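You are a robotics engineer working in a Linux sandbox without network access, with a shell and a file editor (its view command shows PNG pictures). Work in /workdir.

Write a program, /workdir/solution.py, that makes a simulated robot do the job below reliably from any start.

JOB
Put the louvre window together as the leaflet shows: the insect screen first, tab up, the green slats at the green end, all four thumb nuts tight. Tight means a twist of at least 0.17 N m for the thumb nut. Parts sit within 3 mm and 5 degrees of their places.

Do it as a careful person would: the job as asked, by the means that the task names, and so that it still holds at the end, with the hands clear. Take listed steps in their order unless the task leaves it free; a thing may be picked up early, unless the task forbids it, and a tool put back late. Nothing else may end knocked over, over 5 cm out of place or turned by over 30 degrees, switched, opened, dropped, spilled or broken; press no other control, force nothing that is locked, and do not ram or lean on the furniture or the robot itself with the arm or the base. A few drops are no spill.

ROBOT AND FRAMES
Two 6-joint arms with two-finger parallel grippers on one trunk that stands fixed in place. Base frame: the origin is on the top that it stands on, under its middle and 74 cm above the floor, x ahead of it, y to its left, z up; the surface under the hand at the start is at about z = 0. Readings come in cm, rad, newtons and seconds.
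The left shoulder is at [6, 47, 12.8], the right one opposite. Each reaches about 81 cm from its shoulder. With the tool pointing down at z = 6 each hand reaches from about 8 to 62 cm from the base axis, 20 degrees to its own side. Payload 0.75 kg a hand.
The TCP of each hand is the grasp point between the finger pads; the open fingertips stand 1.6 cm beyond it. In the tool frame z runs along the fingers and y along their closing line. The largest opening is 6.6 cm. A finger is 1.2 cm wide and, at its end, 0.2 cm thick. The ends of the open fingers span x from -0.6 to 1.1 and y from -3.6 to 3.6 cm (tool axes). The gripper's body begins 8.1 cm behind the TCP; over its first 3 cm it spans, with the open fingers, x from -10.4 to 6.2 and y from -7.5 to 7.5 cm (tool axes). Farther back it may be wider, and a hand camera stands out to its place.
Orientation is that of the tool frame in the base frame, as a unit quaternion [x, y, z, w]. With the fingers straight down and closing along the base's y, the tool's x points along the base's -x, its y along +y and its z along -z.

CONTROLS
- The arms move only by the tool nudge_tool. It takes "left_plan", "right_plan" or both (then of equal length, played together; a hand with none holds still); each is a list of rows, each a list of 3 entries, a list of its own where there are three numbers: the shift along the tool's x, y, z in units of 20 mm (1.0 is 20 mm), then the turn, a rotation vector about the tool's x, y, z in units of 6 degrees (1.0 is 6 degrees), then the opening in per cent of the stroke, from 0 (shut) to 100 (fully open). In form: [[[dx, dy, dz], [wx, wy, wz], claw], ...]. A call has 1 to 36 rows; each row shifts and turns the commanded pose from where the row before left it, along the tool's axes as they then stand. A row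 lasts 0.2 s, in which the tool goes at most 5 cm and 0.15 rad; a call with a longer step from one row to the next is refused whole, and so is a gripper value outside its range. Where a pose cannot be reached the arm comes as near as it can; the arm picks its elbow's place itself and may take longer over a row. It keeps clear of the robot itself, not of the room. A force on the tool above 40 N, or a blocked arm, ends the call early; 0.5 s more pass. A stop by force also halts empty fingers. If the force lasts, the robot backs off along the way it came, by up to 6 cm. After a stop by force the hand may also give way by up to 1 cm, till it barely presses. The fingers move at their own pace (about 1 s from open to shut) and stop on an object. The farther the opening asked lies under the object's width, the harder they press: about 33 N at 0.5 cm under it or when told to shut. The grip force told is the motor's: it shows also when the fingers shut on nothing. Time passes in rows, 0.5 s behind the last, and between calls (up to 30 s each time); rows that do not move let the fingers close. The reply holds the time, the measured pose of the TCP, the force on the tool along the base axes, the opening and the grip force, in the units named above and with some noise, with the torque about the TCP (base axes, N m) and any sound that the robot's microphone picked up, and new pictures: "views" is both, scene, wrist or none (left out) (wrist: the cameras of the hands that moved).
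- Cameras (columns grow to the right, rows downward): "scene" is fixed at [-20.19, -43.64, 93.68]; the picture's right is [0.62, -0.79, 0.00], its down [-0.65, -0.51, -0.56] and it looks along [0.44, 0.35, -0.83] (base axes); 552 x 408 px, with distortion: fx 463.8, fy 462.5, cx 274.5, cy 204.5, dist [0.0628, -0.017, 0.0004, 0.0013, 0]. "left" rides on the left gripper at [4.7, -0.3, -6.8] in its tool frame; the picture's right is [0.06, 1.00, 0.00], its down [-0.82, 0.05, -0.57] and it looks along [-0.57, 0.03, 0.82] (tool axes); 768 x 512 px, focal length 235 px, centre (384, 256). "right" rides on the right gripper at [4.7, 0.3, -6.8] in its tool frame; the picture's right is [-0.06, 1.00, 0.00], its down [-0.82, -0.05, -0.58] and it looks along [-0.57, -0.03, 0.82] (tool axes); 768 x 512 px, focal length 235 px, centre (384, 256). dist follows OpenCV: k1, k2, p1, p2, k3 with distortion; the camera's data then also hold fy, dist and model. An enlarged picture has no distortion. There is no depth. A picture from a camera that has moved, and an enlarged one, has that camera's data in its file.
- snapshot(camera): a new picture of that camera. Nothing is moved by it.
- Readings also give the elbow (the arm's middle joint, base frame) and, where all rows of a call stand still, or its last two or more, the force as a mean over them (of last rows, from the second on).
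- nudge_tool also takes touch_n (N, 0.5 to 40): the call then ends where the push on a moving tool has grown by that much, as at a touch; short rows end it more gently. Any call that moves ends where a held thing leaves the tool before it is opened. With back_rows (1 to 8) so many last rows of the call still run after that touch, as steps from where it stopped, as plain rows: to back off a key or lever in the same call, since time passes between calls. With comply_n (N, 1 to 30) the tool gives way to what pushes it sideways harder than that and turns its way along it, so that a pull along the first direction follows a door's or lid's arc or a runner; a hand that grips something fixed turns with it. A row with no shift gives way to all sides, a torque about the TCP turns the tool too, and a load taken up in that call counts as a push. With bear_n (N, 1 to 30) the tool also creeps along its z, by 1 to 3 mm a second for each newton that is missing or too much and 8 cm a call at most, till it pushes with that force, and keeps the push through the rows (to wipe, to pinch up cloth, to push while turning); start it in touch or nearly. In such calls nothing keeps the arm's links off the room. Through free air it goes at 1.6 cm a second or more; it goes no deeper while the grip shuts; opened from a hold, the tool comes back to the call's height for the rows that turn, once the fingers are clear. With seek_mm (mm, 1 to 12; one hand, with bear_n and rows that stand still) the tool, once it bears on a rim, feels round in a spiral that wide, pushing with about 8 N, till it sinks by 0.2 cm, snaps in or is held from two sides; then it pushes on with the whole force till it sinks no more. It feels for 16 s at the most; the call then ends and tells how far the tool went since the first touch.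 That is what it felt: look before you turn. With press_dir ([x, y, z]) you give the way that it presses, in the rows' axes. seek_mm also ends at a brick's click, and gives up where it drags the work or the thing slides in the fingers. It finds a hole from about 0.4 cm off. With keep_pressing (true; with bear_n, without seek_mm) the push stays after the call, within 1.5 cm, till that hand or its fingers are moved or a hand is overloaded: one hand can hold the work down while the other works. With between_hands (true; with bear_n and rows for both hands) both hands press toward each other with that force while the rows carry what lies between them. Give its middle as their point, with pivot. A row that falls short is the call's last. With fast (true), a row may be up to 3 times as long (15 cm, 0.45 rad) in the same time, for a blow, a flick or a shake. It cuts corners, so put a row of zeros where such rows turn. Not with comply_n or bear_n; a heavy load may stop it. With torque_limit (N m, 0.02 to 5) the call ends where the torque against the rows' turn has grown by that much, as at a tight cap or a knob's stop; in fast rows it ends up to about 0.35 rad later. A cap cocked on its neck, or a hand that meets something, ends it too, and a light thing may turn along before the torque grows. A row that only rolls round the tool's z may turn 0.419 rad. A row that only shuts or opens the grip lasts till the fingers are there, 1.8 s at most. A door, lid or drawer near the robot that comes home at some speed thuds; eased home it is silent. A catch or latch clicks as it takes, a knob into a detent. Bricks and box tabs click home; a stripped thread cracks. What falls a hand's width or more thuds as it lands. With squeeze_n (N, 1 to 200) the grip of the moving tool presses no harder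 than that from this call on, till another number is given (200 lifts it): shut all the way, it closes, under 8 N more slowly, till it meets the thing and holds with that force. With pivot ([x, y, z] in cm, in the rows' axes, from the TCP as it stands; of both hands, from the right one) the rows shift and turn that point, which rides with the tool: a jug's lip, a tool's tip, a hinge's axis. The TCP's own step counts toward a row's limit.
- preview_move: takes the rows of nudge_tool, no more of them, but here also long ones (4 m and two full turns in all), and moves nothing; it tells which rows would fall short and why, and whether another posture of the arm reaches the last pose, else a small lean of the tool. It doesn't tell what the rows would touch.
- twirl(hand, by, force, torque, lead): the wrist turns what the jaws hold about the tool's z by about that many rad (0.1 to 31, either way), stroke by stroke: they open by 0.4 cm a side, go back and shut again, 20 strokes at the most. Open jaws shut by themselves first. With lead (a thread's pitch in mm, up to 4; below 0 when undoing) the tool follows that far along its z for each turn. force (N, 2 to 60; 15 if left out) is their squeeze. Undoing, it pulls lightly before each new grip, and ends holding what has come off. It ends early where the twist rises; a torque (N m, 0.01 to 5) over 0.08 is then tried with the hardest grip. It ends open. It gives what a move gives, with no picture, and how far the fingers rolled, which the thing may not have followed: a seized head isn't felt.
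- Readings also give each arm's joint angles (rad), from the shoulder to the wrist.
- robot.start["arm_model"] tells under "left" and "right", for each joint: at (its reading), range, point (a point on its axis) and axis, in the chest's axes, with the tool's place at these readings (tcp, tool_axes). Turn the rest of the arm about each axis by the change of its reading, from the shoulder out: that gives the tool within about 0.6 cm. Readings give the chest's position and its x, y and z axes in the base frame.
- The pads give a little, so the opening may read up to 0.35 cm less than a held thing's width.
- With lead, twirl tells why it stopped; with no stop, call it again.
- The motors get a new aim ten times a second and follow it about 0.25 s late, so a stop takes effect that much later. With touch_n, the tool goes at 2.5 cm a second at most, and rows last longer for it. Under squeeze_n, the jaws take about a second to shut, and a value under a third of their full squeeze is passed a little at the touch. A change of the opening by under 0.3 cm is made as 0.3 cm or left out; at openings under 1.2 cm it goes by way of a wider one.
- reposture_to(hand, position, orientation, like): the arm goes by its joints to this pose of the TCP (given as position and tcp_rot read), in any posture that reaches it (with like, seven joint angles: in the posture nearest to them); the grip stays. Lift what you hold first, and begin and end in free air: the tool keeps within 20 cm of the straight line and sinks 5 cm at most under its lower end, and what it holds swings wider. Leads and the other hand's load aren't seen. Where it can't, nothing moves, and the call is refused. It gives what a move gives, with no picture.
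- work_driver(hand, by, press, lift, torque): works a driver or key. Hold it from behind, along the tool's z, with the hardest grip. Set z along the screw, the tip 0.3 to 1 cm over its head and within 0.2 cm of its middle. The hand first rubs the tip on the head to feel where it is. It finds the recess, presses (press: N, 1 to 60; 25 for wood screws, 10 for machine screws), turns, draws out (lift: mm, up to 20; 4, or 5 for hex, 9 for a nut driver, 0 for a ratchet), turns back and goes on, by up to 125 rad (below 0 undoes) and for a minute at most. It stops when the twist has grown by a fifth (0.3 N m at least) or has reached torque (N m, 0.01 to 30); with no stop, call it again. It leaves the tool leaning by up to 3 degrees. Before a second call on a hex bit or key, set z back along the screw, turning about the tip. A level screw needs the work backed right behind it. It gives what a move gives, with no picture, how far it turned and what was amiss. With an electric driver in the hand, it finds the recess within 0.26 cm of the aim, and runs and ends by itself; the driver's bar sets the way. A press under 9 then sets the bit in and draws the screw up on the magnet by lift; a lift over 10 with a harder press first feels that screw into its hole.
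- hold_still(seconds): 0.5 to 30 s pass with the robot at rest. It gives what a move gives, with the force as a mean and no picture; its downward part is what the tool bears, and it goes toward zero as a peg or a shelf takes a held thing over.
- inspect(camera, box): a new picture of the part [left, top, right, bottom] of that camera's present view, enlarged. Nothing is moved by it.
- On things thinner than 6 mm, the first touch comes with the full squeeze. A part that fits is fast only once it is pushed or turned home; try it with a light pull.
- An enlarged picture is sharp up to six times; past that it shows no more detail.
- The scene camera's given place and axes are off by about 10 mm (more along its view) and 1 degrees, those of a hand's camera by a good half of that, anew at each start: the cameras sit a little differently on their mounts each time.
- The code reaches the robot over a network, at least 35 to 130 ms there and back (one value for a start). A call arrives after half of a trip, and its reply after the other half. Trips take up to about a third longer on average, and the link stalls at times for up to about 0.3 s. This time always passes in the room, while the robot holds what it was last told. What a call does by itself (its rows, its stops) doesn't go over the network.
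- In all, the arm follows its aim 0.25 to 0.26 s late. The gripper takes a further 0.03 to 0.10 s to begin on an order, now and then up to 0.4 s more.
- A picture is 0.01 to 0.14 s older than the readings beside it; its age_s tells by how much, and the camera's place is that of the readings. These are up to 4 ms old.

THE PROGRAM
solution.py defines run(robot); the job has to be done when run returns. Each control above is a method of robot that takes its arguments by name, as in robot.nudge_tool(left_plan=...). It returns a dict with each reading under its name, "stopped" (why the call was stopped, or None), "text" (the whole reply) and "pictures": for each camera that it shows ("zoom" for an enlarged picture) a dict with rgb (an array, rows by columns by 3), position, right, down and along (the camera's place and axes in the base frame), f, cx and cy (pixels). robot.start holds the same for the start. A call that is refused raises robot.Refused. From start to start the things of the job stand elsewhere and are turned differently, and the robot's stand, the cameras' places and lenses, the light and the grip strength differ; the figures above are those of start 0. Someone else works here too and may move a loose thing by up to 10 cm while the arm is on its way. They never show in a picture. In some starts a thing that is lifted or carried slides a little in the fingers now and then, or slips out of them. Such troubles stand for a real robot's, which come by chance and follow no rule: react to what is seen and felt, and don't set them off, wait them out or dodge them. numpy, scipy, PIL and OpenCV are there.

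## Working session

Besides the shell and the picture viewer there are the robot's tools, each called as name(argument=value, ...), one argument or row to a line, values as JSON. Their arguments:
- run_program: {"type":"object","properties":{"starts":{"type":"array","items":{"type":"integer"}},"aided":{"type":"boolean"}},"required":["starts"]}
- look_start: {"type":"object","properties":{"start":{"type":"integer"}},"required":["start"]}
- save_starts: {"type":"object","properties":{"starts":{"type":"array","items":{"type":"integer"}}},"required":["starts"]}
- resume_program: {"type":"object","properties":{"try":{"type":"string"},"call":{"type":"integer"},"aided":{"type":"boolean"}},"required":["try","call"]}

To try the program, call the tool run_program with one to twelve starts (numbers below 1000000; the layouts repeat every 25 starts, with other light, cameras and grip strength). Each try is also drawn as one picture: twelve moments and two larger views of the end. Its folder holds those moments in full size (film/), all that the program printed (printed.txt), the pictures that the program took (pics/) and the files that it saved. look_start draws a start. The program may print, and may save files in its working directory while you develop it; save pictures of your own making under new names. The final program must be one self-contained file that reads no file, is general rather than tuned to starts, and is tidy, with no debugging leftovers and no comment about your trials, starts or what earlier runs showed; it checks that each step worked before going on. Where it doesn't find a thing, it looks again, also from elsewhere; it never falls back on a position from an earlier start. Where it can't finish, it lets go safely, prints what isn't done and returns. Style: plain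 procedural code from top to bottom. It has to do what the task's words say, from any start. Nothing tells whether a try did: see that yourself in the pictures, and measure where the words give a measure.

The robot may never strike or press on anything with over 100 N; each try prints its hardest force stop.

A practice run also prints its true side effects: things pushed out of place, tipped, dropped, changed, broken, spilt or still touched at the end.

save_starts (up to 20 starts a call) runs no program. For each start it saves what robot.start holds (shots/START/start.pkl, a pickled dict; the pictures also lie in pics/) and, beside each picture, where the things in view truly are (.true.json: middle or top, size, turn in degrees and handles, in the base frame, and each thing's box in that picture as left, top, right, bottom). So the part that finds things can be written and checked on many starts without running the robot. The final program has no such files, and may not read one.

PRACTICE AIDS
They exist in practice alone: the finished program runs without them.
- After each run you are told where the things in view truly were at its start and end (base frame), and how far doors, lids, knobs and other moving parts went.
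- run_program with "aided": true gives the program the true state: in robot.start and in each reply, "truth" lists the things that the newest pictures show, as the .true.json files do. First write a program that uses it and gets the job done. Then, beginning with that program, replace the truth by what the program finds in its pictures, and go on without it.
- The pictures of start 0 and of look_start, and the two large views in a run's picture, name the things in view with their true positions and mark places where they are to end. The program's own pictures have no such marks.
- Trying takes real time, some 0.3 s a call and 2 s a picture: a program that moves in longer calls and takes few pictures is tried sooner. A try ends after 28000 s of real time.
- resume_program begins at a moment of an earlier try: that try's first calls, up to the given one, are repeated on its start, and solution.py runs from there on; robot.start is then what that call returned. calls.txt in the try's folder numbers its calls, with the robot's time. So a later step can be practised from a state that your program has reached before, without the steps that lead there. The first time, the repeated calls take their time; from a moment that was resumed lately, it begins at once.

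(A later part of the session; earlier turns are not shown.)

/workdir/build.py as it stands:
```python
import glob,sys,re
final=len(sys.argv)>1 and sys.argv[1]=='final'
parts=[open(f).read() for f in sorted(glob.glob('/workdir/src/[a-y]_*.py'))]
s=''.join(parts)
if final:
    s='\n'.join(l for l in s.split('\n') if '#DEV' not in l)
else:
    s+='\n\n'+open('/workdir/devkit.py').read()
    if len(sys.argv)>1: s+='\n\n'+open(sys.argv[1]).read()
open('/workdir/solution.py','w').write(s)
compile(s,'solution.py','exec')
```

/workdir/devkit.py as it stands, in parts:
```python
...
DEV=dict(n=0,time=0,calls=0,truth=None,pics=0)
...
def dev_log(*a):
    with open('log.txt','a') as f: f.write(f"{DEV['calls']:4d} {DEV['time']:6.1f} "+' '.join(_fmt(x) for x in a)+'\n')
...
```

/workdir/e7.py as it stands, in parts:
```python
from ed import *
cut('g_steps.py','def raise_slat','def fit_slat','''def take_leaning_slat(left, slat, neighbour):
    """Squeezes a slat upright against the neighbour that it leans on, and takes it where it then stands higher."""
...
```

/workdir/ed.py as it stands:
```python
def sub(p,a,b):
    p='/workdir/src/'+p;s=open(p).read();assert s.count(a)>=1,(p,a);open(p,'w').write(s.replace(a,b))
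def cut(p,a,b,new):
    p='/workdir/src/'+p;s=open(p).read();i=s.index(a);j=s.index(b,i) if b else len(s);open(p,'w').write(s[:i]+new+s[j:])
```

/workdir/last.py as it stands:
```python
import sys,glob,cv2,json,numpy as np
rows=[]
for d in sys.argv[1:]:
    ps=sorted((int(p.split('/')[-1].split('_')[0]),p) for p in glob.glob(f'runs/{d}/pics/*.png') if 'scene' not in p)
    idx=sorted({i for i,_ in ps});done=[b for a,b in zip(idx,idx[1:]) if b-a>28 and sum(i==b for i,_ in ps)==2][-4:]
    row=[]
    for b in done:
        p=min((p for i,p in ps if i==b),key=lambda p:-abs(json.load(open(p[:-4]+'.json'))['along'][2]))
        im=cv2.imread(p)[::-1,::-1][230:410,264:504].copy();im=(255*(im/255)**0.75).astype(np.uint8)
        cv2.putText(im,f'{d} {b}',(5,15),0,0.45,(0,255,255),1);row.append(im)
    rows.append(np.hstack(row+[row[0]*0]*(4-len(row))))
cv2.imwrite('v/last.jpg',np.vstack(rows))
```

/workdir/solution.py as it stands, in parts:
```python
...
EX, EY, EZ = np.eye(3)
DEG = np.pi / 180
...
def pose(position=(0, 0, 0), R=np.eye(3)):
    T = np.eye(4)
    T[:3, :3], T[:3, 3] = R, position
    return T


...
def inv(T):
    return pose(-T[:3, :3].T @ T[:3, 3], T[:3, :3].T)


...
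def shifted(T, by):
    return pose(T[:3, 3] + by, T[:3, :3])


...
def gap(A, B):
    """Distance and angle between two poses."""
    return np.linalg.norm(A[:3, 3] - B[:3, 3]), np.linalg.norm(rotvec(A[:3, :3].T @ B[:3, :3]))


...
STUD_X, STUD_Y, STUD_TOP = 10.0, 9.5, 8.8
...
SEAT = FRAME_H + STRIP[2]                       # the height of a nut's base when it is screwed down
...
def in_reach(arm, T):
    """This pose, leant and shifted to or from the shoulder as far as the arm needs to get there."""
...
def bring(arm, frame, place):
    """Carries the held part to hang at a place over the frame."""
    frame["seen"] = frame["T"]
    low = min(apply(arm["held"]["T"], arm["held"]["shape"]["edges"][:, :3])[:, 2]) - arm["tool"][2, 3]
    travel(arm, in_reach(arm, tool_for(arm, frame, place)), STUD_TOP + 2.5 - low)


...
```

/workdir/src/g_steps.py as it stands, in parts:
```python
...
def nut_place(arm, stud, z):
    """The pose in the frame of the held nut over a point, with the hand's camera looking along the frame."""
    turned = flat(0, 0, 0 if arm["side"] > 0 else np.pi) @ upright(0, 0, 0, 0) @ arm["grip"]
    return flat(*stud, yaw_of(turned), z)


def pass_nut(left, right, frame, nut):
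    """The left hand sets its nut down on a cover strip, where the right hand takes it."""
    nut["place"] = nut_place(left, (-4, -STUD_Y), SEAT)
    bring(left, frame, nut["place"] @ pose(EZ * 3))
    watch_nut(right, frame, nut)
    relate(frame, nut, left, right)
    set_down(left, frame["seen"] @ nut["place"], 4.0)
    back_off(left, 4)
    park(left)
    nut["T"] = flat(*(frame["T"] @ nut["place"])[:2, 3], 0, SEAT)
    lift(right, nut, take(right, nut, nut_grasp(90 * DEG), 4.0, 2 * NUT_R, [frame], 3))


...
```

View /workdir/v/last.jpg

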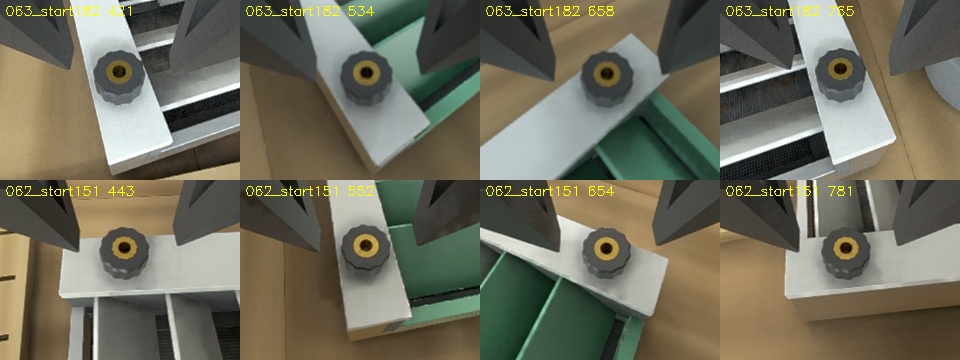

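run_program(
  starts=[15,17,18,19,21,22,23,205,210,214,220,224],
)

```text
start 15: the program ran to its end; ended at 972 s after 447 calls; force stops 0; side effects: none; picture: runs/064_start15/film.png
truly, at the start (base frame, cm): louvre frame middle [32.4, -13.3, 4.4], turned -89.0 degrees; insect screen middle [35.4, -34.2, 1.0], turned -88.0 degrees; white slat middle [22.2, 11.1, 3.3], turned -87.0 degrees; white slat middle [30.6, 11.5, 3.3], turned -87.0 degrees; white slat middle [34.8, 11.8, 3.3], turned -87.0 degrees; white slat middle [43.2, 12.2, 3.3], turned -87.0 degrees; green slat middle [26.4, 11.3, 3.3], turned -87.0 degrees; green slat middle [39.0, 12.0, 3.3], turned -87.0 degrees; cover strip middle [31.3, -47.3, 1.6], turned -89.0 degrees; cover strip middle [31.4, -53.5, 1.6], turned -89.0 degrees; thumb nut middle [12.2, 28.2, 0.8], turned 116.0 degrees; thumb nut middle [21.8, 29.6, 0.8], turned -43.0 degrees; thumb nut middle [31.7, 27.7, 0.8], turned -63.0 degrees; slat board middle [32.7, 11.7, 0.9], turned -87.0 degrees; leaflet middle [63.3, -26.2, 13.3], turned -97.0 degrees; corroded impeller middle [26.0, 38.0, 1.2], turned -70.0 degrees
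truly, at the end (base frame, cm): louvre frame middle [24.8, -14.1, 4.4], turned -175.0 degrees; insect screen middle [25.0, -14.1, 1.5], turned -174.0 degrees; white slat middle [24.9, -16.0, 4.8], turned 5.0 degrees; white slat middle [24.6, -12.1, 4.8], turned 5.0 degrees; white slat middle [24.4, -8.2, 4.8], turned 5.0 degrees; white slat middle [23.9, -4.3, 4.8], turned 5.0 degrees; green slat middle [25.7, -23.7, 4.8], turned 5.0 degrees; green slat middle [25.4, -19.9, 4.8], turned 5.0 degrees; cover strip middle [34.4, -13.1, 7.6], turned 5.0 degrees; cover strip middle [15.4, -15.0, 7.6], turned 6.0 degrees; thumb nut middle [12.2, 28.2, 0.8], turned 116.0 degrees; thumb nut middle [21.8, 29.6, 0.8], turned -43.0 degrees; thumb nut middle [31.8, 27.9, 0.8], turned -62.0 degrees; thumb nut middle [57.0, 28.8, 0.8], turned -72.0 degrees; corroded impeller middle [26.0, 38.0, 1.2], turned -70.0 degrees; pump cover middle [24.0, 57.0, 16.6], turned -90.0 degrees
Stopped, as the left hand cannot reach [ 15.1 -11.1  10.3]. Not done: the thumb nuts.

start 17: the program ran to its end; ended at 1349 s after 655 calls; force stops 0; side effects: none; picture: runs/064_start17/film.png
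truly, at the start (base frame, cm): louvre frame middle [37.8, -3.5, 4.4], turned -90.0 degrees; insect screen middle [34.5, -26.5, 1.0], turned -84.0 degrees; white slat middle [15.4, 19.9, 3.3], turned -88.0 degrees; white slat middle [23.7, 20.3, 3.3], turned -88.0 degrees; white slat middle [27.9, 20.5, 3.3], turned -88.0 degrees; white slat middle [36.3, 20.8, 3.3], turned -88.0 degrees; green slat middle [19.6, 20.1, 3.3], turned -88.0 degrees; green slat middle [32.1, 20.6, 3.3], turned -88.0 degrees; cover strip middle [29.9, -41.3, 1.6], turned -85.0 degrees; cover strip middle [30.4, -47.5, 1.6], turned -85.0 degrees; thumb nut middle [33.4, 40.8, 0.8], turned -74.0 degrees; thumb nut middle [22.9, 37.6, 0.8], turned -100.0 degrees; thumb nut middle [46.0, 30.5, 0.8], turned -74.0 degrees; thumb nut middle [43.7, 23.5, 0.8], turned -82.0 degrees; slat board middle [25.8, 20.4, 0.9], turned -88.0 degrees; leaflet middle [64.5, -13.4, 13.3], turned -85.0 degrees
truly, at the end (base frame, cm): louvre frame middle [25.0, -5.6, 4.4], turned -180.0 degrees; insect screen middle [25.0, -5.6, 1.5], turned -179.0 degrees; white slat middle [24.9, -7.5, 4.8], turned 0.0 degrees; white slat middle [25.0, -3.6, 4.8], turned 0.0 degrees; white slat middle [24.9, 0.3, 4.8], turned 0.0 degrees; white slat middle [24.9, 4.2, 4.8], turned 0.0 degrees; green slat middle [24.9, -15.3, 4.8], turned 0.0 degrees; green slat middle [24.9, -11.4, 4.8], turned 0.0 degrees; cover strip middle [34.4, -5.5, 7.6], turned 0.0 degrees; cover strip middle [15.5, -5.6, 7.6], turned 1.0 degrees; thumb nut middle [15.5, -15.6, 8.8], turned -167.0 degrees; thumb nut middle [34.5, 4.4, 8.8], turned 177.0 degrees; thumb nut middle [34.5, -15.6, 8.8], turned -166.0 degrees; thumb nut middle [15.5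, 4.4, 8.8], turned -160.0 degrees; strip rest middle [30.2, -44.4, 0.6], turned -85.0 degrees; corroded impeller middle [26.0, 48.0, 1.2], turned -70.0 degrees
A thumb nut is tight, at 0.40 N m.
A thumb nut is tight, at 0.31 N m.
A thumb nut is tight, at 0.40 N m.
A thumb nut is tight, at 0.33 N m.
The louvre window is together.

start 18: the program ran to its end; ended at 1388 s after 665 calls; force stops 0; side effects: none; picture: runs/064_start18/film.png
truly, at the start (base frame, cm): louvre frame middle [34.8, -3.2, 4.4], turned -90.0 degrees; insect screen middle [38.4, -25.3, 1.0], turned -91.0 degrees; white slat middle [18.5, 20.5, 3.3], turned -91.0 degrees; white slat middle [26.9, 20.4, 3.3], turned -91.0 degrees; white slat middle [31.1, 20.3, 3.3], turned -91.0 degrees; white slat middle [39.5, 20.2, 3.3], turned -91.0 degrees; green slat middle [22.7, 20.4, 3.3], turned -91.0 degrees; green slat middle [35.3, 20.3, 3.3], turned -91.0 degrees; cover strip middle [30.1, -37.5, 1.6], turned -86.0 degrees; cover strip middle [30.5, -43.6, 1.6], turned -86.0 degrees; thumb nut middle [8.9, 29.1, 0.8], turned 0.0 degrees; thumb nut middle [16.6, 35.4, 0.8], turned -79.0 degrees; thumb nut middle [23.8, 38.7, 0.8], turned -84.0 degrees; thumb nut middle [51.6, 27.7, 0.8], turned -75.0 degrees; slat board middle [29.0, 20.4, 0.9], turned -91.0 degrees; corroded impeller middle [26.0, 48.0, 1.2], turned -70.0 degrees
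truly, at the end (base frame, cm): louvre frame middle [24.1, -5.7, 4.4], turned 179.0 degrees; insect screen middle [24.1, -5.8, 1.5], turned 178.0 degrees; white slat middle [24.0, -7.6, 4.8], turned -1.0 degrees; white slat middle [24.0, -3.7, 4.8], turned -1.0 degrees; white slat middle [24.2, 0.2, 4.8], turned -1.0 degrees; white slat middle [24.3, 4.1, 4.8], turned -1.0 degrees; green slat middle [23.8, -15.4, 4.8], turned -1.0 degrees; green slat middle [23.9, -11.5, 4.8], turned -1.0 degrees; cover strip middle [14.7, -5.5, 7.6], turned -1.0 degrees; cover strip middle [33.5, -5.9, 7.6], turned -1.0 degrees; thumb nut middle [14.8, 4.5, 8.8], turned -42.0 degrees; thumb nut middle [14.4, -15.5, 8.8], turned -153.0 degrees; thumb nut middle [33.8, 4.1, 8.8], turned -178.0 degrees; thumb nut middle [33.3, -15.9, 8.8], turned -166.0 degrees; strip rest middle [30.3, -40.5, 0.6], turned -86.0 degrees; corroded impeller middle [26.0, 48.0, 1.2], turned -70.0 degrees
A thumb nut is tight, at 0.31 N m.
A thumb nut is tight, at 0.45 N m.
A thumb nut is tight, at 0.33 N m.
A thumb nut is tight, at 0.42 N m.
The louvre window is together.

start 19: the program ran to its end; ended at 1472 s after 687 calls; force stops 0; side effects: none; picture: runs/064_start19/film.png
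truly, at the start (base frame, cm): louvre frame middle [33.2, -3.4, 4.4], turned -87.0 degrees; insect screen middle [32.3, -26.2, 1.0], turned -88.0 degrees; white slat middle [14.1, 21.1, 3.3], turned -92.0 degrees; white slat middle [22.5, 20.8, 3.3], turned -92.0 degrees; white slat middle [26.7, 20.7, 3.3], turned -92.0 degrees; white slat middle [35.1, 20.5, 3.3], turned -92.0 degrees; green slat middle [18.3, 21.0, 3.3], turned -92.0 degrees; green slat middle [30.9, 20.6, 3.3], turned -92.0 degrees; cover strip middle [35.8, -39.4, 1.6], turned -92.0 degrees; cover strip middle [35.6, -45.6, 1.6], turned -92.0 degrees; thumb nut middle [20.6, 39.1, 0.8], turned 103.0 degrees; thumb nut middle [25.4, 35.1, 0.8], turned -98.0 degrees; thumb nut middle [30.2, 36.8, 0.8], turned -119.0 degrees; thumb nut middle [48.7, 42.2, 0.8], turned -172.0 degrees; slat board middle [24.6, 20.8, 0.9], turned -92.0 degrees; leaflet middle [61.3, -11.6, 13.3], turned -88.0 degrees
truly, at the end (base frame, cm): louvre frame middle [24.5, -5.2, 4.4], turned -179.0 degrees; insect screen middle [24.6, -5.3, 1.5], turned -180.0 degrees; white slat middle [24.6, -7.1, 4.8], turned 1.0 degrees; white slat middle [24.5, -3.2, 4.8], turned 1.0 degrees; white slat middle [24.4, 0.6, 4.8], turned 1.0 degrees; white slat middle [24.4, 4.6, 4.8], turned 1.0 degrees; green slat middle [24.5, -14.9, 4.8], turned 1.0 degrees; green slat middle [24.5, -11.0, 4.8], turned 1.0 degrees; cover strip middle [34.1, -5.1, 7.6], turned 1.0 degrees; cover strip middle [15.1, -5.2, 7.6], turned 1.0 degrees; thumb nut middle [34.1, -15.1, 8.8], turned 25.0 degrees; thumb nut middle [15.1, -15.3, 8.8], turned 152.0 degrees; thumb nut middle [14.9, 4.7, 8.8], turned 83.0 degrees; corroded impeller middle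 [26.0, 48.0, 1.2], turned -70.0 degrees; strip rest middle [35.7, -42.5, 0.6], turned -92.0 degrees; slat board middle [24.6, 20.8, 0.9], turned -92.0 degrees
A thumb nut is tight, at 0.43 N m.
A thumb nut is tight, at 0.40 N m.
A thumb nut is tight, at 0.37 N m.
A thumb nut is tight, at 0.37 N m.
The louvre window is together.

start 21: the program ran to its end; ended at 1548 s after 719 calls; force stops 0; side effects: none; picture: runs/064_start21/film.png
truly, at the start (base frame, cm): louvre frame middle [32.3, -8.5, 4.4], turned -87.0 degrees; insect screen middle [34.8, -30.4, 1.0], turned -93.0 degrees; white slat middle [19.9, 15.7, 3.3], turned -89.0 degrees; white slat middle [28.3, 15.8, 3.3], turned -89.0 degrees; white slat middle [32.5, 15.9, 3.3], turned -89.0 degrees; white slat middle [40.9, 15.9, 3.3], turned -89.0 degrees; green slat middle [24.1, 15.8, 3.3], turned -89.0 degrees; green slat middle [36.7, 15.9, 3.3], turned -89.0 degrees; cover strip middle [33.1, -44.6, 1.6], turned -97.0 degrees; cover strip middle [32.4, -50.7, 1.6], turned -97.0 degrees; thumb nut middle [15.5, 37.7, 0.8], turned 156.0 degrees; thumb nut middle [24.3, 29.6, 0.8], turned -28.0 degrees; thumb nut middle [34.6, 33.8, 0.8], turned -65.0 degrees; thumb nut middle [48.6, 35.5, 0.8], turned -71.0 degrees; slat board middle [30.4, 15.8, 0.9], turned -89.0 degrees; leaflet middle [64.0, -22.3, 13.3], turned -78.0 degrees
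truly, at the end (base frame, cm): louvre frame middle [24.6, -9.9, 4.4], turned -174.0 degrees; insect screen middle [24.7, -10.0, 1.5], turned -174.0 degrees; white slat middle [24.8, -11.8, 4.8], turned 6.0 degrees; white slat middle [24.3, -8.0, 4.8], turned 6.0 degrees; white slat middle [24.0, -4.1, 4.8], turned 6.0 degrees; white slat middle [23.5, -0.2, 4.8], turned 6.0 degrees; green slat middle [25.5, -19.6, 4.8], turned 6.0 degrees; green slat middle [25.2, -15.7, 4.8], turned 6.0 degrees; cover strip middle [34.0, -8.9, 7.6], turned 6.0 degrees; cover strip middle [15.2, -10.8, 7.6], turned 6.0 degrees; thumb nut middle [14.1, -0.9, 8.8], turned 151.0 degrees; thumb nut middle [16.1, -20.8, 8.8], turned -74.0 degrees; thumb nut middle [33.1, 0.9, 8.8], turned -148.0 degrees; cover nut middle [27.7, 57.3, 16.7], turned -90.0 degrees; corroded impeller middle [26.0, 43.0, 1.2], turned -70.0 degrees; strip rest middle [32.8, -47.6, 0.6], turned -97.0 degrees
A thumb nut is tight, at 0.39 N m.
A thumb nut is tight, at 0.40 N m.
A thumb nut is tight, at 0.38 N m.
A thumb nut is tight, at 0.33 N m.
The louvre window is together.

start 22: the program ran to its end; ended at 1412 s after 696 calls; force stops 0; side effects: none; picture: runs/064_start22/film.png
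truly, at the start (base frame, cm): louvre frame middle [31.7, -3.4, 4.4], turned 89.0 degrees; insect screen middle [34.4, -28.5, 1.0], turned -91.0 degrees; white slat middle [13.5, 20.8, 3.3], turned -87.0 degrees; white slat middle [21.9, 21.1, 3.3], turned -87.0 degrees; white slat middle [26.1, 21.3, 3.3], turned -87.0 degrees; white slat middle [34.5, 21.7, 3.3], turned -87.0 degrees; green slat middle [17.7, 20.9, 3.3], turned -87.0 degrees; green slat middle [30.3, 21.5, 3.3], turned -87.0 degrees; cover strip middle [38.6, -42.2, 1.6], turned -97.0 degrees; cover strip middle [37.9, -48.4, 1.6], turned -97.0 degrees; thumb nut middle [22.9, 39.3, 0.8], turned -10.0 degrees; thumb nut middle [32.3, 40.9, 0.8], turned -96.0 degrees; thumb nut middle [27.6, 39.3, 0.8], turned -113.0 degrees; thumb nut middle [54.1, 36.4, 0.8], turned -131.0 degrees; slat board middle [24.0, 21.2, 0.9], turned -87.0 degrees; leaflet middle [64.8, -11.4, 13.3], turned -95.0 degrees
truly, at the end (base frame, cm): louvre frame middle [24.1, -5.0, 4.4], turned -179.0 degrees; insect screen middle [24.1, -4.9, 1.5], turned 1.0 degrees; white slat middle [24.1, -6.9, 4.8], turned 1.0 degrees; white slat middle [24.0, -3.0, 4.8], turned 1.0 degrees; white slat middle [24.0, 0.9, 4.8], turned 1.0 degrees; white slat middle [23.8, 4.8, 4.8], turned 1.0 degrees; green slat middle [24.3, -14.7, 4.8], turned 1.0 degrees; green slat middle [24.3, -10.8, 4.8], turned 1.0 degrees; cover strip middle [33.5, -4.7, 7.6], turned 2.0 degrees; cover strip middle [14.7, -5.1, 7.6], turned 1.0 degrees; thumb nut middle [14.8, -15.2, 8.8], turned -97.0 degrees; thumb nut middle [33.8, -14.7, 8.8], turned 170.0 degrees; thumb nut middle [33.4, 5.2, 8.8], turned 161.0 degrees; thumb nut middle [14.4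, 4.8, 8.8], turned 130.0 degrees; corroded impeller middle [26.0, 48.0, 1.2], turned -70.0 degrees; slat board middle [23.9, 21.7, 0.9], turned -89.0 degrees
A thumb nut is tight, at 0.37 N m.
A thumb nut is tight, at 0.35 N m.
A thumb nut is tight, at 0.31 N m.
A thumb nut is tight, at 0.38 N m.
The louvre window is together.

start 23: the program ran to its end; ended at 1489 s after 716 calls; force stops 0; side effects: none; picture: runs/064_start23/film.png
truly, at the start (base frame, cm): louvre frame middle [37.0, -3.0, 4.4], turned -94.0 degrees; insect screen middle [29.4, -26.0, 1.0], turned -99.0 degrees; white slat middle [12.4, 22.7, 3.3], turned -94.0 degrees; white slat middle [20.8, 22.2, 3.3], turned -94.0 degrees; white slat middle [25.0, 21.9, 3.3], turned -94.0 degrees; white slat middle [33.4, 21.3, 3.3], turned -94.0 degrees; green slat middle [16.6, 22.4, 3.3], turned -94.0 degrees; green slat middle [29.2, 21.6, 3.3], turned -94.0 degrees; cover strip middle [29.6, -40.8, 1.6], turned -82.0 degrees; cover strip middle [30.5, -46.9, 1.6], turned -82.0 degrees; thumb nut middle [17.5, 37.6, 0.8], turned -150.0 degrees; thumb nut middle [39.3, 37.4, 0.8], turned 53.0 degrees; thumb nut middle [23.2, 38.4, 0.8], turned -112.0 degrees; thumb nut middle [38.0, 43.4, 0.8], turned 40.0 degrees; slat board middle [22.9, 22.0, 0.9], turned -94.0 degrees; leaflet middle [64.1, -10.4, 13.3], turned -89.0 degrees
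truly, at the end (base frame, cm): louvre frame middle [25.4, -2.6, 4.4], turned -175.0 degrees; insect screen middle [25.5, -2.5, 1.5], turned -175.0 degrees; white slat middle [25.6, -4.5, 4.8], turned 5.0 degrees; white slat middle [25.2, -0.6, 4.8], turned 5.0 degrees; white slat middle [24.9, 3.3, 4.8], turned 5.0 degrees; white slat middle [24.6, 7.1, 4.8], turned 5.0 degrees; green slat middle [26.2, -12.3, 4.8], turned 5.0 degrees; green slat middle [25.9, -8.4, 4.8], turned 5.0 degrees; cover strip middle [34.8, -1.7, 7.6], turned 5.0 degrees; cover strip middle [15.9, -3.3, 7.6], turned 5.0 degrees; thumb nut middle [16.8, -13.4, 8.8], turned -152.0 degrees; thumb nut middle [35.7, -11.8, 8.8], turned -31.0 degrees; thumb nut middle [34.0, 8.2, 8.8], turned -178.0 degrees; thumb nut middle [15.0, 6.5, 8.8], turned -64.0 degrees; strip rest middle [30.0, -43.8, 0.6], turned -82.0 degrees; corroded impeller middle [26.0, 48.0, 1.2], turned -70.0 degrees
A thumb nut is tight, at 0.35 N m.
A thumb nut is tight, at 0.38 N m.
A thumb nut is tight, at 0.35 N m.
A thumb nut is tight, at 0.35 N m.
The louvre window is together.

start 205: the program ran to its end; ended at 1363 s after 654 calls; force stops 0; side effects: none; picture: runs/064_start205/film.png
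truly, at the start (base frame, cm): louvre frame middle [34.3, -4.0, 4.4], turned -91.0 degrees; insect screen middle [35.0, -28.0, 1.0], turned -94.0 degrees; white slat middle [18.6, 20.0, 3.3], turned -92.0 degrees; white slat middle [27.0, 19.8, 3.3], turned -92.0 degrees; white slat middle [31.2, 19.6, 3.3], turned -92.0 degrees; white slat middle [39.6, 19.4, 3.3], turned -92.0 degrees; green slat middle [22.8, 19.9, 3.3], turned -92.0 degrees; green slat middle [35.4, 19.5, 3.3], turned -92.0 degrees; cover strip middle [30.9, -41.7, 1.6], turned -92.0 degrees; cover strip middle [30.7, -47.9, 1.6], turned -92.0 degrees; thumb nut middle [28.6, 41.2, 0.8], turned 173.0 degrees; thumb nut middle [24.9, 35.6, 0.8], turned -88.0 degrees; thumb nut middle [35.7, 40.0, 0.8], turned -74.0 degrees; thumb nut middle [35.7, 33.9, 0.8], turned -4.0 degrees; slat board middle [29.1, 19.7, 0.9], turned -92.0 degrees; leaflet middle [61.7, -10.4, 13.3], turned -92.0 degrees
truly, at the end (base frame, cm): louvre frame middle [24.5, -5.7, 4.4], turned -178.0 degrees; insect screen middle [24.6, -5.7, 1.5], turned -178.0 degrees; white slat middle [24.6, -7.6, 4.8], turned 2.0 degrees; white slat middle [24.4, -3.7, 4.8], turned 2.0 degrees; white slat middle [24.3, 0.2, 4.8], turned 2.0 degrees; white slat middle [24.2, 4.1, 4.8], turned 2.0 degrees; green slat middle [24.8, -15.4, 4.8], turned 2.0 degrees; green slat middle [24.8, -11.5, 4.8], turned 2.0 degrees; cover strip middle [34.1, -5.2, 7.6], turned 2.0 degrees; cover strip middle [15.0, -5.9, 7.6], turned 2.0 degrees; thumb nut middle [14.7, 4.0, 8.8], turned 87.0 degrees; thumb nut middle [15.4, -16.0, 8.8], turned -164.0 degrees; thumb nut middle [33.7, 4.7, 8.8], turned -86.0 degrees; corroded impeller middle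 [26.0, 48.0, 1.2], turned -70.0 degrees; strip rest middle [30.8, -44.8, 0.6], turned -92.0 degrees; cover nut middle [27.7, 62.3, 16.7], turned -90.0 degrees
A thumb nut is tight, at 0.30 N m.
A thumb nut is tight, at 0.33 N m.
A thumb nut is tight, at 0.35 N m.
A thumb nut is tight, at 0.38 N m.
The louvre window is together.

start 210: the program ran to its end; ended at 1476 s after 695 calls; force stops 0; side effects: none; picture: runs/064_start210/film.png
truly, at the start (base frame, cm): louvre frame middle [31.0, -7.7, 4.4], turned -85.0 degrees; insect screen middle [35.7, -30.5, 1.0], turned -85.0 degrees; white slat middle [21.2, 16.1, 3.3], turned -90.0 degrees; white slat middle [29.6, 16.1, 3.3], turned -90.0 degrees; white slat middle [33.8, 16.1, 3.3], turned -90.0 degrees; white slat middle [42.2, 16.1, 3.3], turned -90.0 degrees; green slat middle [25.4, 16.1, 3.3], turned -90.0 degrees; green slat middle [38.0, 16.1, 3.3], turned -90.0 degrees; cover strip middle [32.6, -46.5, 1.6], turned -88.0 degrees; cover strip middle [32.8, -52.7, 1.6], turned -88.0 degrees; thumb nut middle [5.2, 13.9, 0.8], turned 167.0 degrees; thumb nut middle [30.3, 35.4, 0.8], turned -99.0 degrees; thumb nut middle [24.5, 32.5, 0.8], turned -52.0 degrees; thumb nut middle [52.1, 18.8, 0.8], turned -121.0 degrees; slat board middle [31.7, 16.1, 0.9], turned -90.0 degrees; leaflet middle [64.9, -20.9, 13.3], turned -96.0 degrees
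truly, at the end (base frame, cm): louvre frame middle [24.2, -9.8, 4.4], turned -174.0 degrees; insect screen middle [24.3, -9.7, 1.5], turned -174.0 degrees; white slat middle [24.3, -11.7, 4.8], turned 6.0 degrees; white slat middle [24.0, -7.8, 4.8], turned 6.0 degrees; white slat middle [23.6, -3.9, 4.8], turned 6.0 degrees; white slat middle [23.2, 0.0, 4.8], turned 6.0 degrees; green slat middle [25.1, -19.4, 4.8], turned 6.0 degrees; green slat middle [24.8, -15.6, 4.8], turned 6.0 degrees; cover strip middle [33.7, -8.8, 7.6], turned 6.0 degrees; cover strip middle [14.7, -10.7, 7.6], turned 6.0 degrees; thumb nut middle [13.7, -0.8, 8.8], turned 158.0 degrees; thumb nut middle [32.6, 1.1, 8.8], turned -178.0 degrees; thumb nut middle [15.8, -20.7, 8.8], turned -116.0 degrees; thumb nut middle [34.7, -18.7, 8.8], turned 167.0 degrees; cover nut middle [27.7, 57.3, 16.7], turned -90.0 degrees; corroded impeller middle [26.0, 43.0, 1.2], turned -70.0 degrees
A thumb nut is tight, at 0.37 N m.
A thumb nut is tight, at 0.35 N m.
A thumb nut is tight, at 0.39 N m.
A thumb nut is tight, at 0.32 N m.
The louvre window is together.

start 214: the program ran to its end; ended at 1365 s after 668 calls; force stops 0; side effects: none; picture: runs/064_start214/film.png
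truly, at the start (base frame, cm): louvre frame middle [33.2, -3.0, 4.4], turned 99.0 degrees; insect screen middle [35.0, -25.2, 1.0], turned -90.0 degrees; white slat middle [20.5, 21.5, 3.3], turned -90.0 degrees; white slat middle [28.9, 21.5, 3.3], turned -90.0 degrees; white slat middle [33.1, 21.5, 3.3], turned -90.0 degrees; white slat middle [41.5, 21.5, 3.3], turned -90.0 degrees; green slat middle [24.7, 21.5, 3.3], turned -90.0 degrees; green slat middle [37.3, 21.5, 3.3], turned -90.0 degrees; cover strip middle [33.7, -37.4, 1.6], turned -86.0 degrees; cover strip middle [34.1, -43.6, 1.6], turned -86.0 degrees; thumb nut middle [18.5, 36.2, 0.8], turned 100.0 degrees; thumb nut middle [29.1, 38.3, 0.8], turned 3.0 degrees; thumb nut middle [46.3, 29.5, 0.8], turned -85.0 degrees; thumb nut middle [55.1, 32.8, 0.8], turned -174.0 degrees; slat board middle [31.0, 21.5, 0.9], turned -90.0 degrees; corroded impeller middle [26.0, 48.0, 1.2], turned -70.0 degrees
truly, at the end (base frame, cm): louvre frame middle [25.5, -4.1, 4.4], turned 173.0 degrees; insect screen middle [25.4, -4.0, 1.5], turned -7.0 degrees; white slat middle [25.2, -6.0, 4.8], turned -7.0 degrees; white slat middle [25.9, -2.2, 4.8], turned -7.0 degrees; white slat middle [26.3, 1.7, 4.8], turned -7.0 degrees; white slat middle [26.8, 5.6, 4.8], turned -7.0 degrees; green slat middle [24.2, -13.8, 4.8], turned -7.0 degrees; green slat middle [24.7, -9.9, 4.8], turned -7.0 degrees; cover strip middle [34.9, -5.3, 7.6], turned -7.0 degrees; cover strip middle [16.2, -2.9, 7.6], turned -7.0 degrees; thumb nut middle [33.7, -15.3, 8.8], turned 5.0 degrees; thumb nut middle [36.2, 4.6, 8.8], turned -92.0 degrees; thumb nut middle [14.8, -12.8, 8.8], turned 158.0 degrees; thumb nut middle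 [17.4, 7.0, 8.8], turned 83.0 degrees; strip rest middle [33.9, -40.5, 0.6], turned -86.0 degrees; corroded impeller middle [26.0, 48.0, 1.2], turned -70.0 degrees
A thumb nut is tight, at 0.32 N m.
A thumb nut is tight, at 0.40 N m.
A thumb nut is tight, at 0.34 N m.
A thumb nut is tight, at 0.32 N m.
The louvre window is together.

start 220: the program ran to its end; ended at 1378 s after 666 calls; force stops 0; side effects: none; picture: runs/064_start220/film.png
truly, at the start (base frame, cm): louvre frame middle [33.9, -1.9, 4.4], turned -89.0 degrees; insect screen middle [35.9, -25.0, 1.0], turned 97.0 degrees; white slat middle [23.7, 20.8, 3.3], turned -91.0 degrees; white slat middle [32.1, 20.7, 3.3], turned -91.0 degrees; white slat middle [36.3, 20.7, 3.3], turned -91.0 degrees; white slat middle [44.7, 20.6, 3.3], turned -91.0 degrees; green slat middle [27.9, 20.8, 3.3], turned -91.0 degrees; green slat middle [40.5, 20.7, 3.3], turned -91.0 degrees; cover strip middle [45.0, -39.8, 1.6], turned -94.0 degrees; cover strip middle [44.6, -46.0, 1.6], turned -94.0 degrees; thumb nut middle [15.0, 34.0, 0.8], turned 4.0 degrees; thumb nut middle [27.5, 38.2, 0.8], turned -109.0 degrees; thumb nut middle [36.6, 37.9, 0.8], turned -103.0 degrees; thumb nut middle [42.7, 36.3, 0.8], turned -126.0 degrees; slat board middle [34.2, 20.7, 0.9], turned -91.0 degrees; corroded impeller middle [26.0, 48.0, 1.2], turned -70.0 degrees
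truly, at the end (base frame, cm): louvre frame middle [25.6, -5.0, 4.4], turned -178.0 degrees; insect screen middle [25.7, -5.1, 1.5], turned 2.0 degrees; white slat middle [25.7, -6.9, 4.8], turned 2.0 degrees; white slat middle [25.5, -3.0, 4.8], turned 2.0 degrees; white slat middle [25.3, 0.8, 4.8], turned 2.0 degrees; white slat middle [25.3, 4.7, 4.8], turned 2.0 degrees; green slat middle [25.8, -14.7, 4.8], turned 2.0 degrees; green slat middle [25.8, -10.8, 4.8], turned 2.0 degrees; cover strip middle [35.1, -4.7, 7.6], turned 2.0 degrees; cover strip middle [16.1, -5.2, 7.6], turned 2.0 degrees; thumb nut middle [15.8, 4.7, 8.8], turned -48.0 degrees; thumb nut middle [35.4, -14.8, 8.8], turned 167.0 degrees; thumb nut middle [34.8, 5.2, 8.8], turned 167.0 degrees; thumb nut middle [16.4, -15.3, 8.8], turned 142.0 degrees; corroded impeller middle [26.0, 48.0, 1.2], turned -70.0 degrees; cover nut middle [27.7, 62.3, 16.7], turned -90.0 degrees
A thumb nut is tight, at 0.32 N m.
A thumb nut is tight, at 0.38 N m.
A thumb nut is tight, at 0.39 N m.
A thumb nut is tight, at 0.39 N m.
The louvre window is together.

start 224: the program ran to its end; ended at 1429 s after 711 calls; force stops 0; side effects: none; picture: runs/064_start224/film.png
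truly, at the start (base frame, cm): louvre frame middle [30.1, -7.9, 4.4], turned -90.0 degrees; insect screen middle [31.7, -32.3, 1.0], turned -86.0 degrees; white slat middle [21.6, 15.1, 3.3], turned -87.0 degrees; white slat middle [30.0, 15.5, 3.3], turned -87.0 degrees; white slat middle [34.2, 15.8, 3.3], turned -87.0 degrees; white slat middle [42.6, 16.2, 3.3], turned -87.0 degrees; green slat middle [25.8, 15.3, 3.3], turned -87.0 degrees; green slat middle [38.4, 16.0, 3.3], turned -87.0 degrees; cover strip middle [36.8, -45.9, 1.6], turned -93.0 degrees; cover strip middle [36.4, -52.1, 1.6], turned -93.0 degrees; thumb nut middle [16.1, 30.3, 0.8], turned -78.0 degrees; thumb nut middle [20.9, 34.1, 0.8], turned -85.0 degrees; thumb nut middle [40.2, 32.8, 0.8], turned -102.0 degrees; thumb nut middle [49.8, 39.0, 0.8], turned -168.0 degrees; slat board middle [32.1, 15.7, 0.9], turned -87.0 degrees; corroded impeller middle [26.0, 43.0, 1.2], turned -70.0 degrees
truly, at the end (base frame, cm): louvre frame middle [24.2, -8.6, 4.4], turned -175.0 degrees; insect screen middle [24.2, -8.5, 1.5], turned -175.0 degrees; white slat middle [24.3, -10.5, 4.8], turned 5.0 degrees; white slat middle [23.9, -6.6, 4.8], turned 5.0 degrees; white slat middle [23.6, -2.7, 4.8], turned 5.0 degrees; white slat middle [23.3, 1.2, 4.8], turned 5.0 degrees; green slat middle [24.9, -18.2, 4.8], turned 5.0 degrees; green slat middle [24.6, -14.4, 4.8], turned 5.0 degrees; cover strip middle [33.6, -7.7, 7.6], turned 5.0 degrees; cover strip middle [14.6, -9.4, 7.6], turned 5.0 degrees; thumb nut middle [13.8, 0.5, 8.8], turned -121.0 degrees; thumb nut middle [15.6, -19.4, 8.8], turned -152.0 degrees; thumb nut middle [32.7, 2.2, 8.8], turned -174.0 degrees; thumb nut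 middle [34.5, -17.7, 8.8], turned 90.0 degrees; corroded impeller middle [26.0, 43.0, 1.2], turned -70.0 degrees; cover nut middle [19.6, 62.0, 16.7], turned -90.0 degrees
A thumb nut is tight, at 0.34 N m.
A thumb nut is tight, at 0.44 N m.
A thumb nut is tight, at 0.35 N m.
A thumb nut is tight, at 0.36 N m.
The louvre window is together.
```

View /workdir/runs/064_start15/film.png

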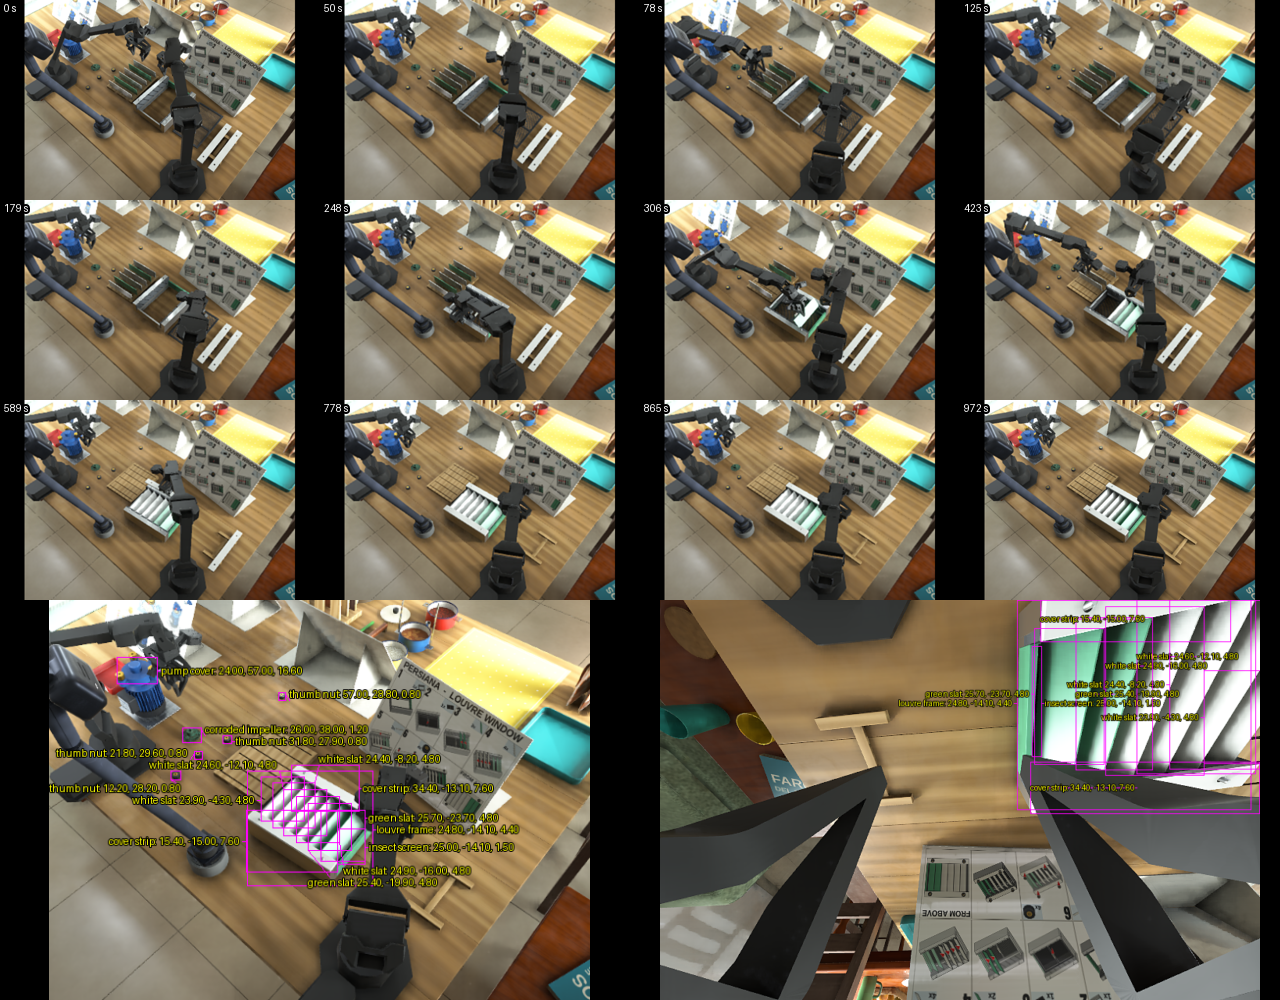

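```bash
cd /workdir && cp solution.py final_v1.py && python3 - <<'E'
from ed import *
cut('g_steps.py','def pass_nut(','    bring(left, frame, nut["place"] @ pose(EZ * 3))','''def pass_nut(left, right, frame, nut):
    """The left hand sets its nut down on the near cover strip, as far along as it reaches; the right hand takes it."""
    for along in (-4, -7.2, -12.2):
        nut["place"] = nut_place(left, (along, -STUD_Y), SEAT)
        above = shifted(frame["T"] @ nut["place"] @ inv(left["grip"]), EZ)
        if gap(in_reach(left, above), above)[1] < DEG:
            break
    dev_log("NOTE pass at", along) #DEV
''')
E
python3 build.py; python3 last.py 064_start19 064_start21 064_start205
```

```text
(no output)
```

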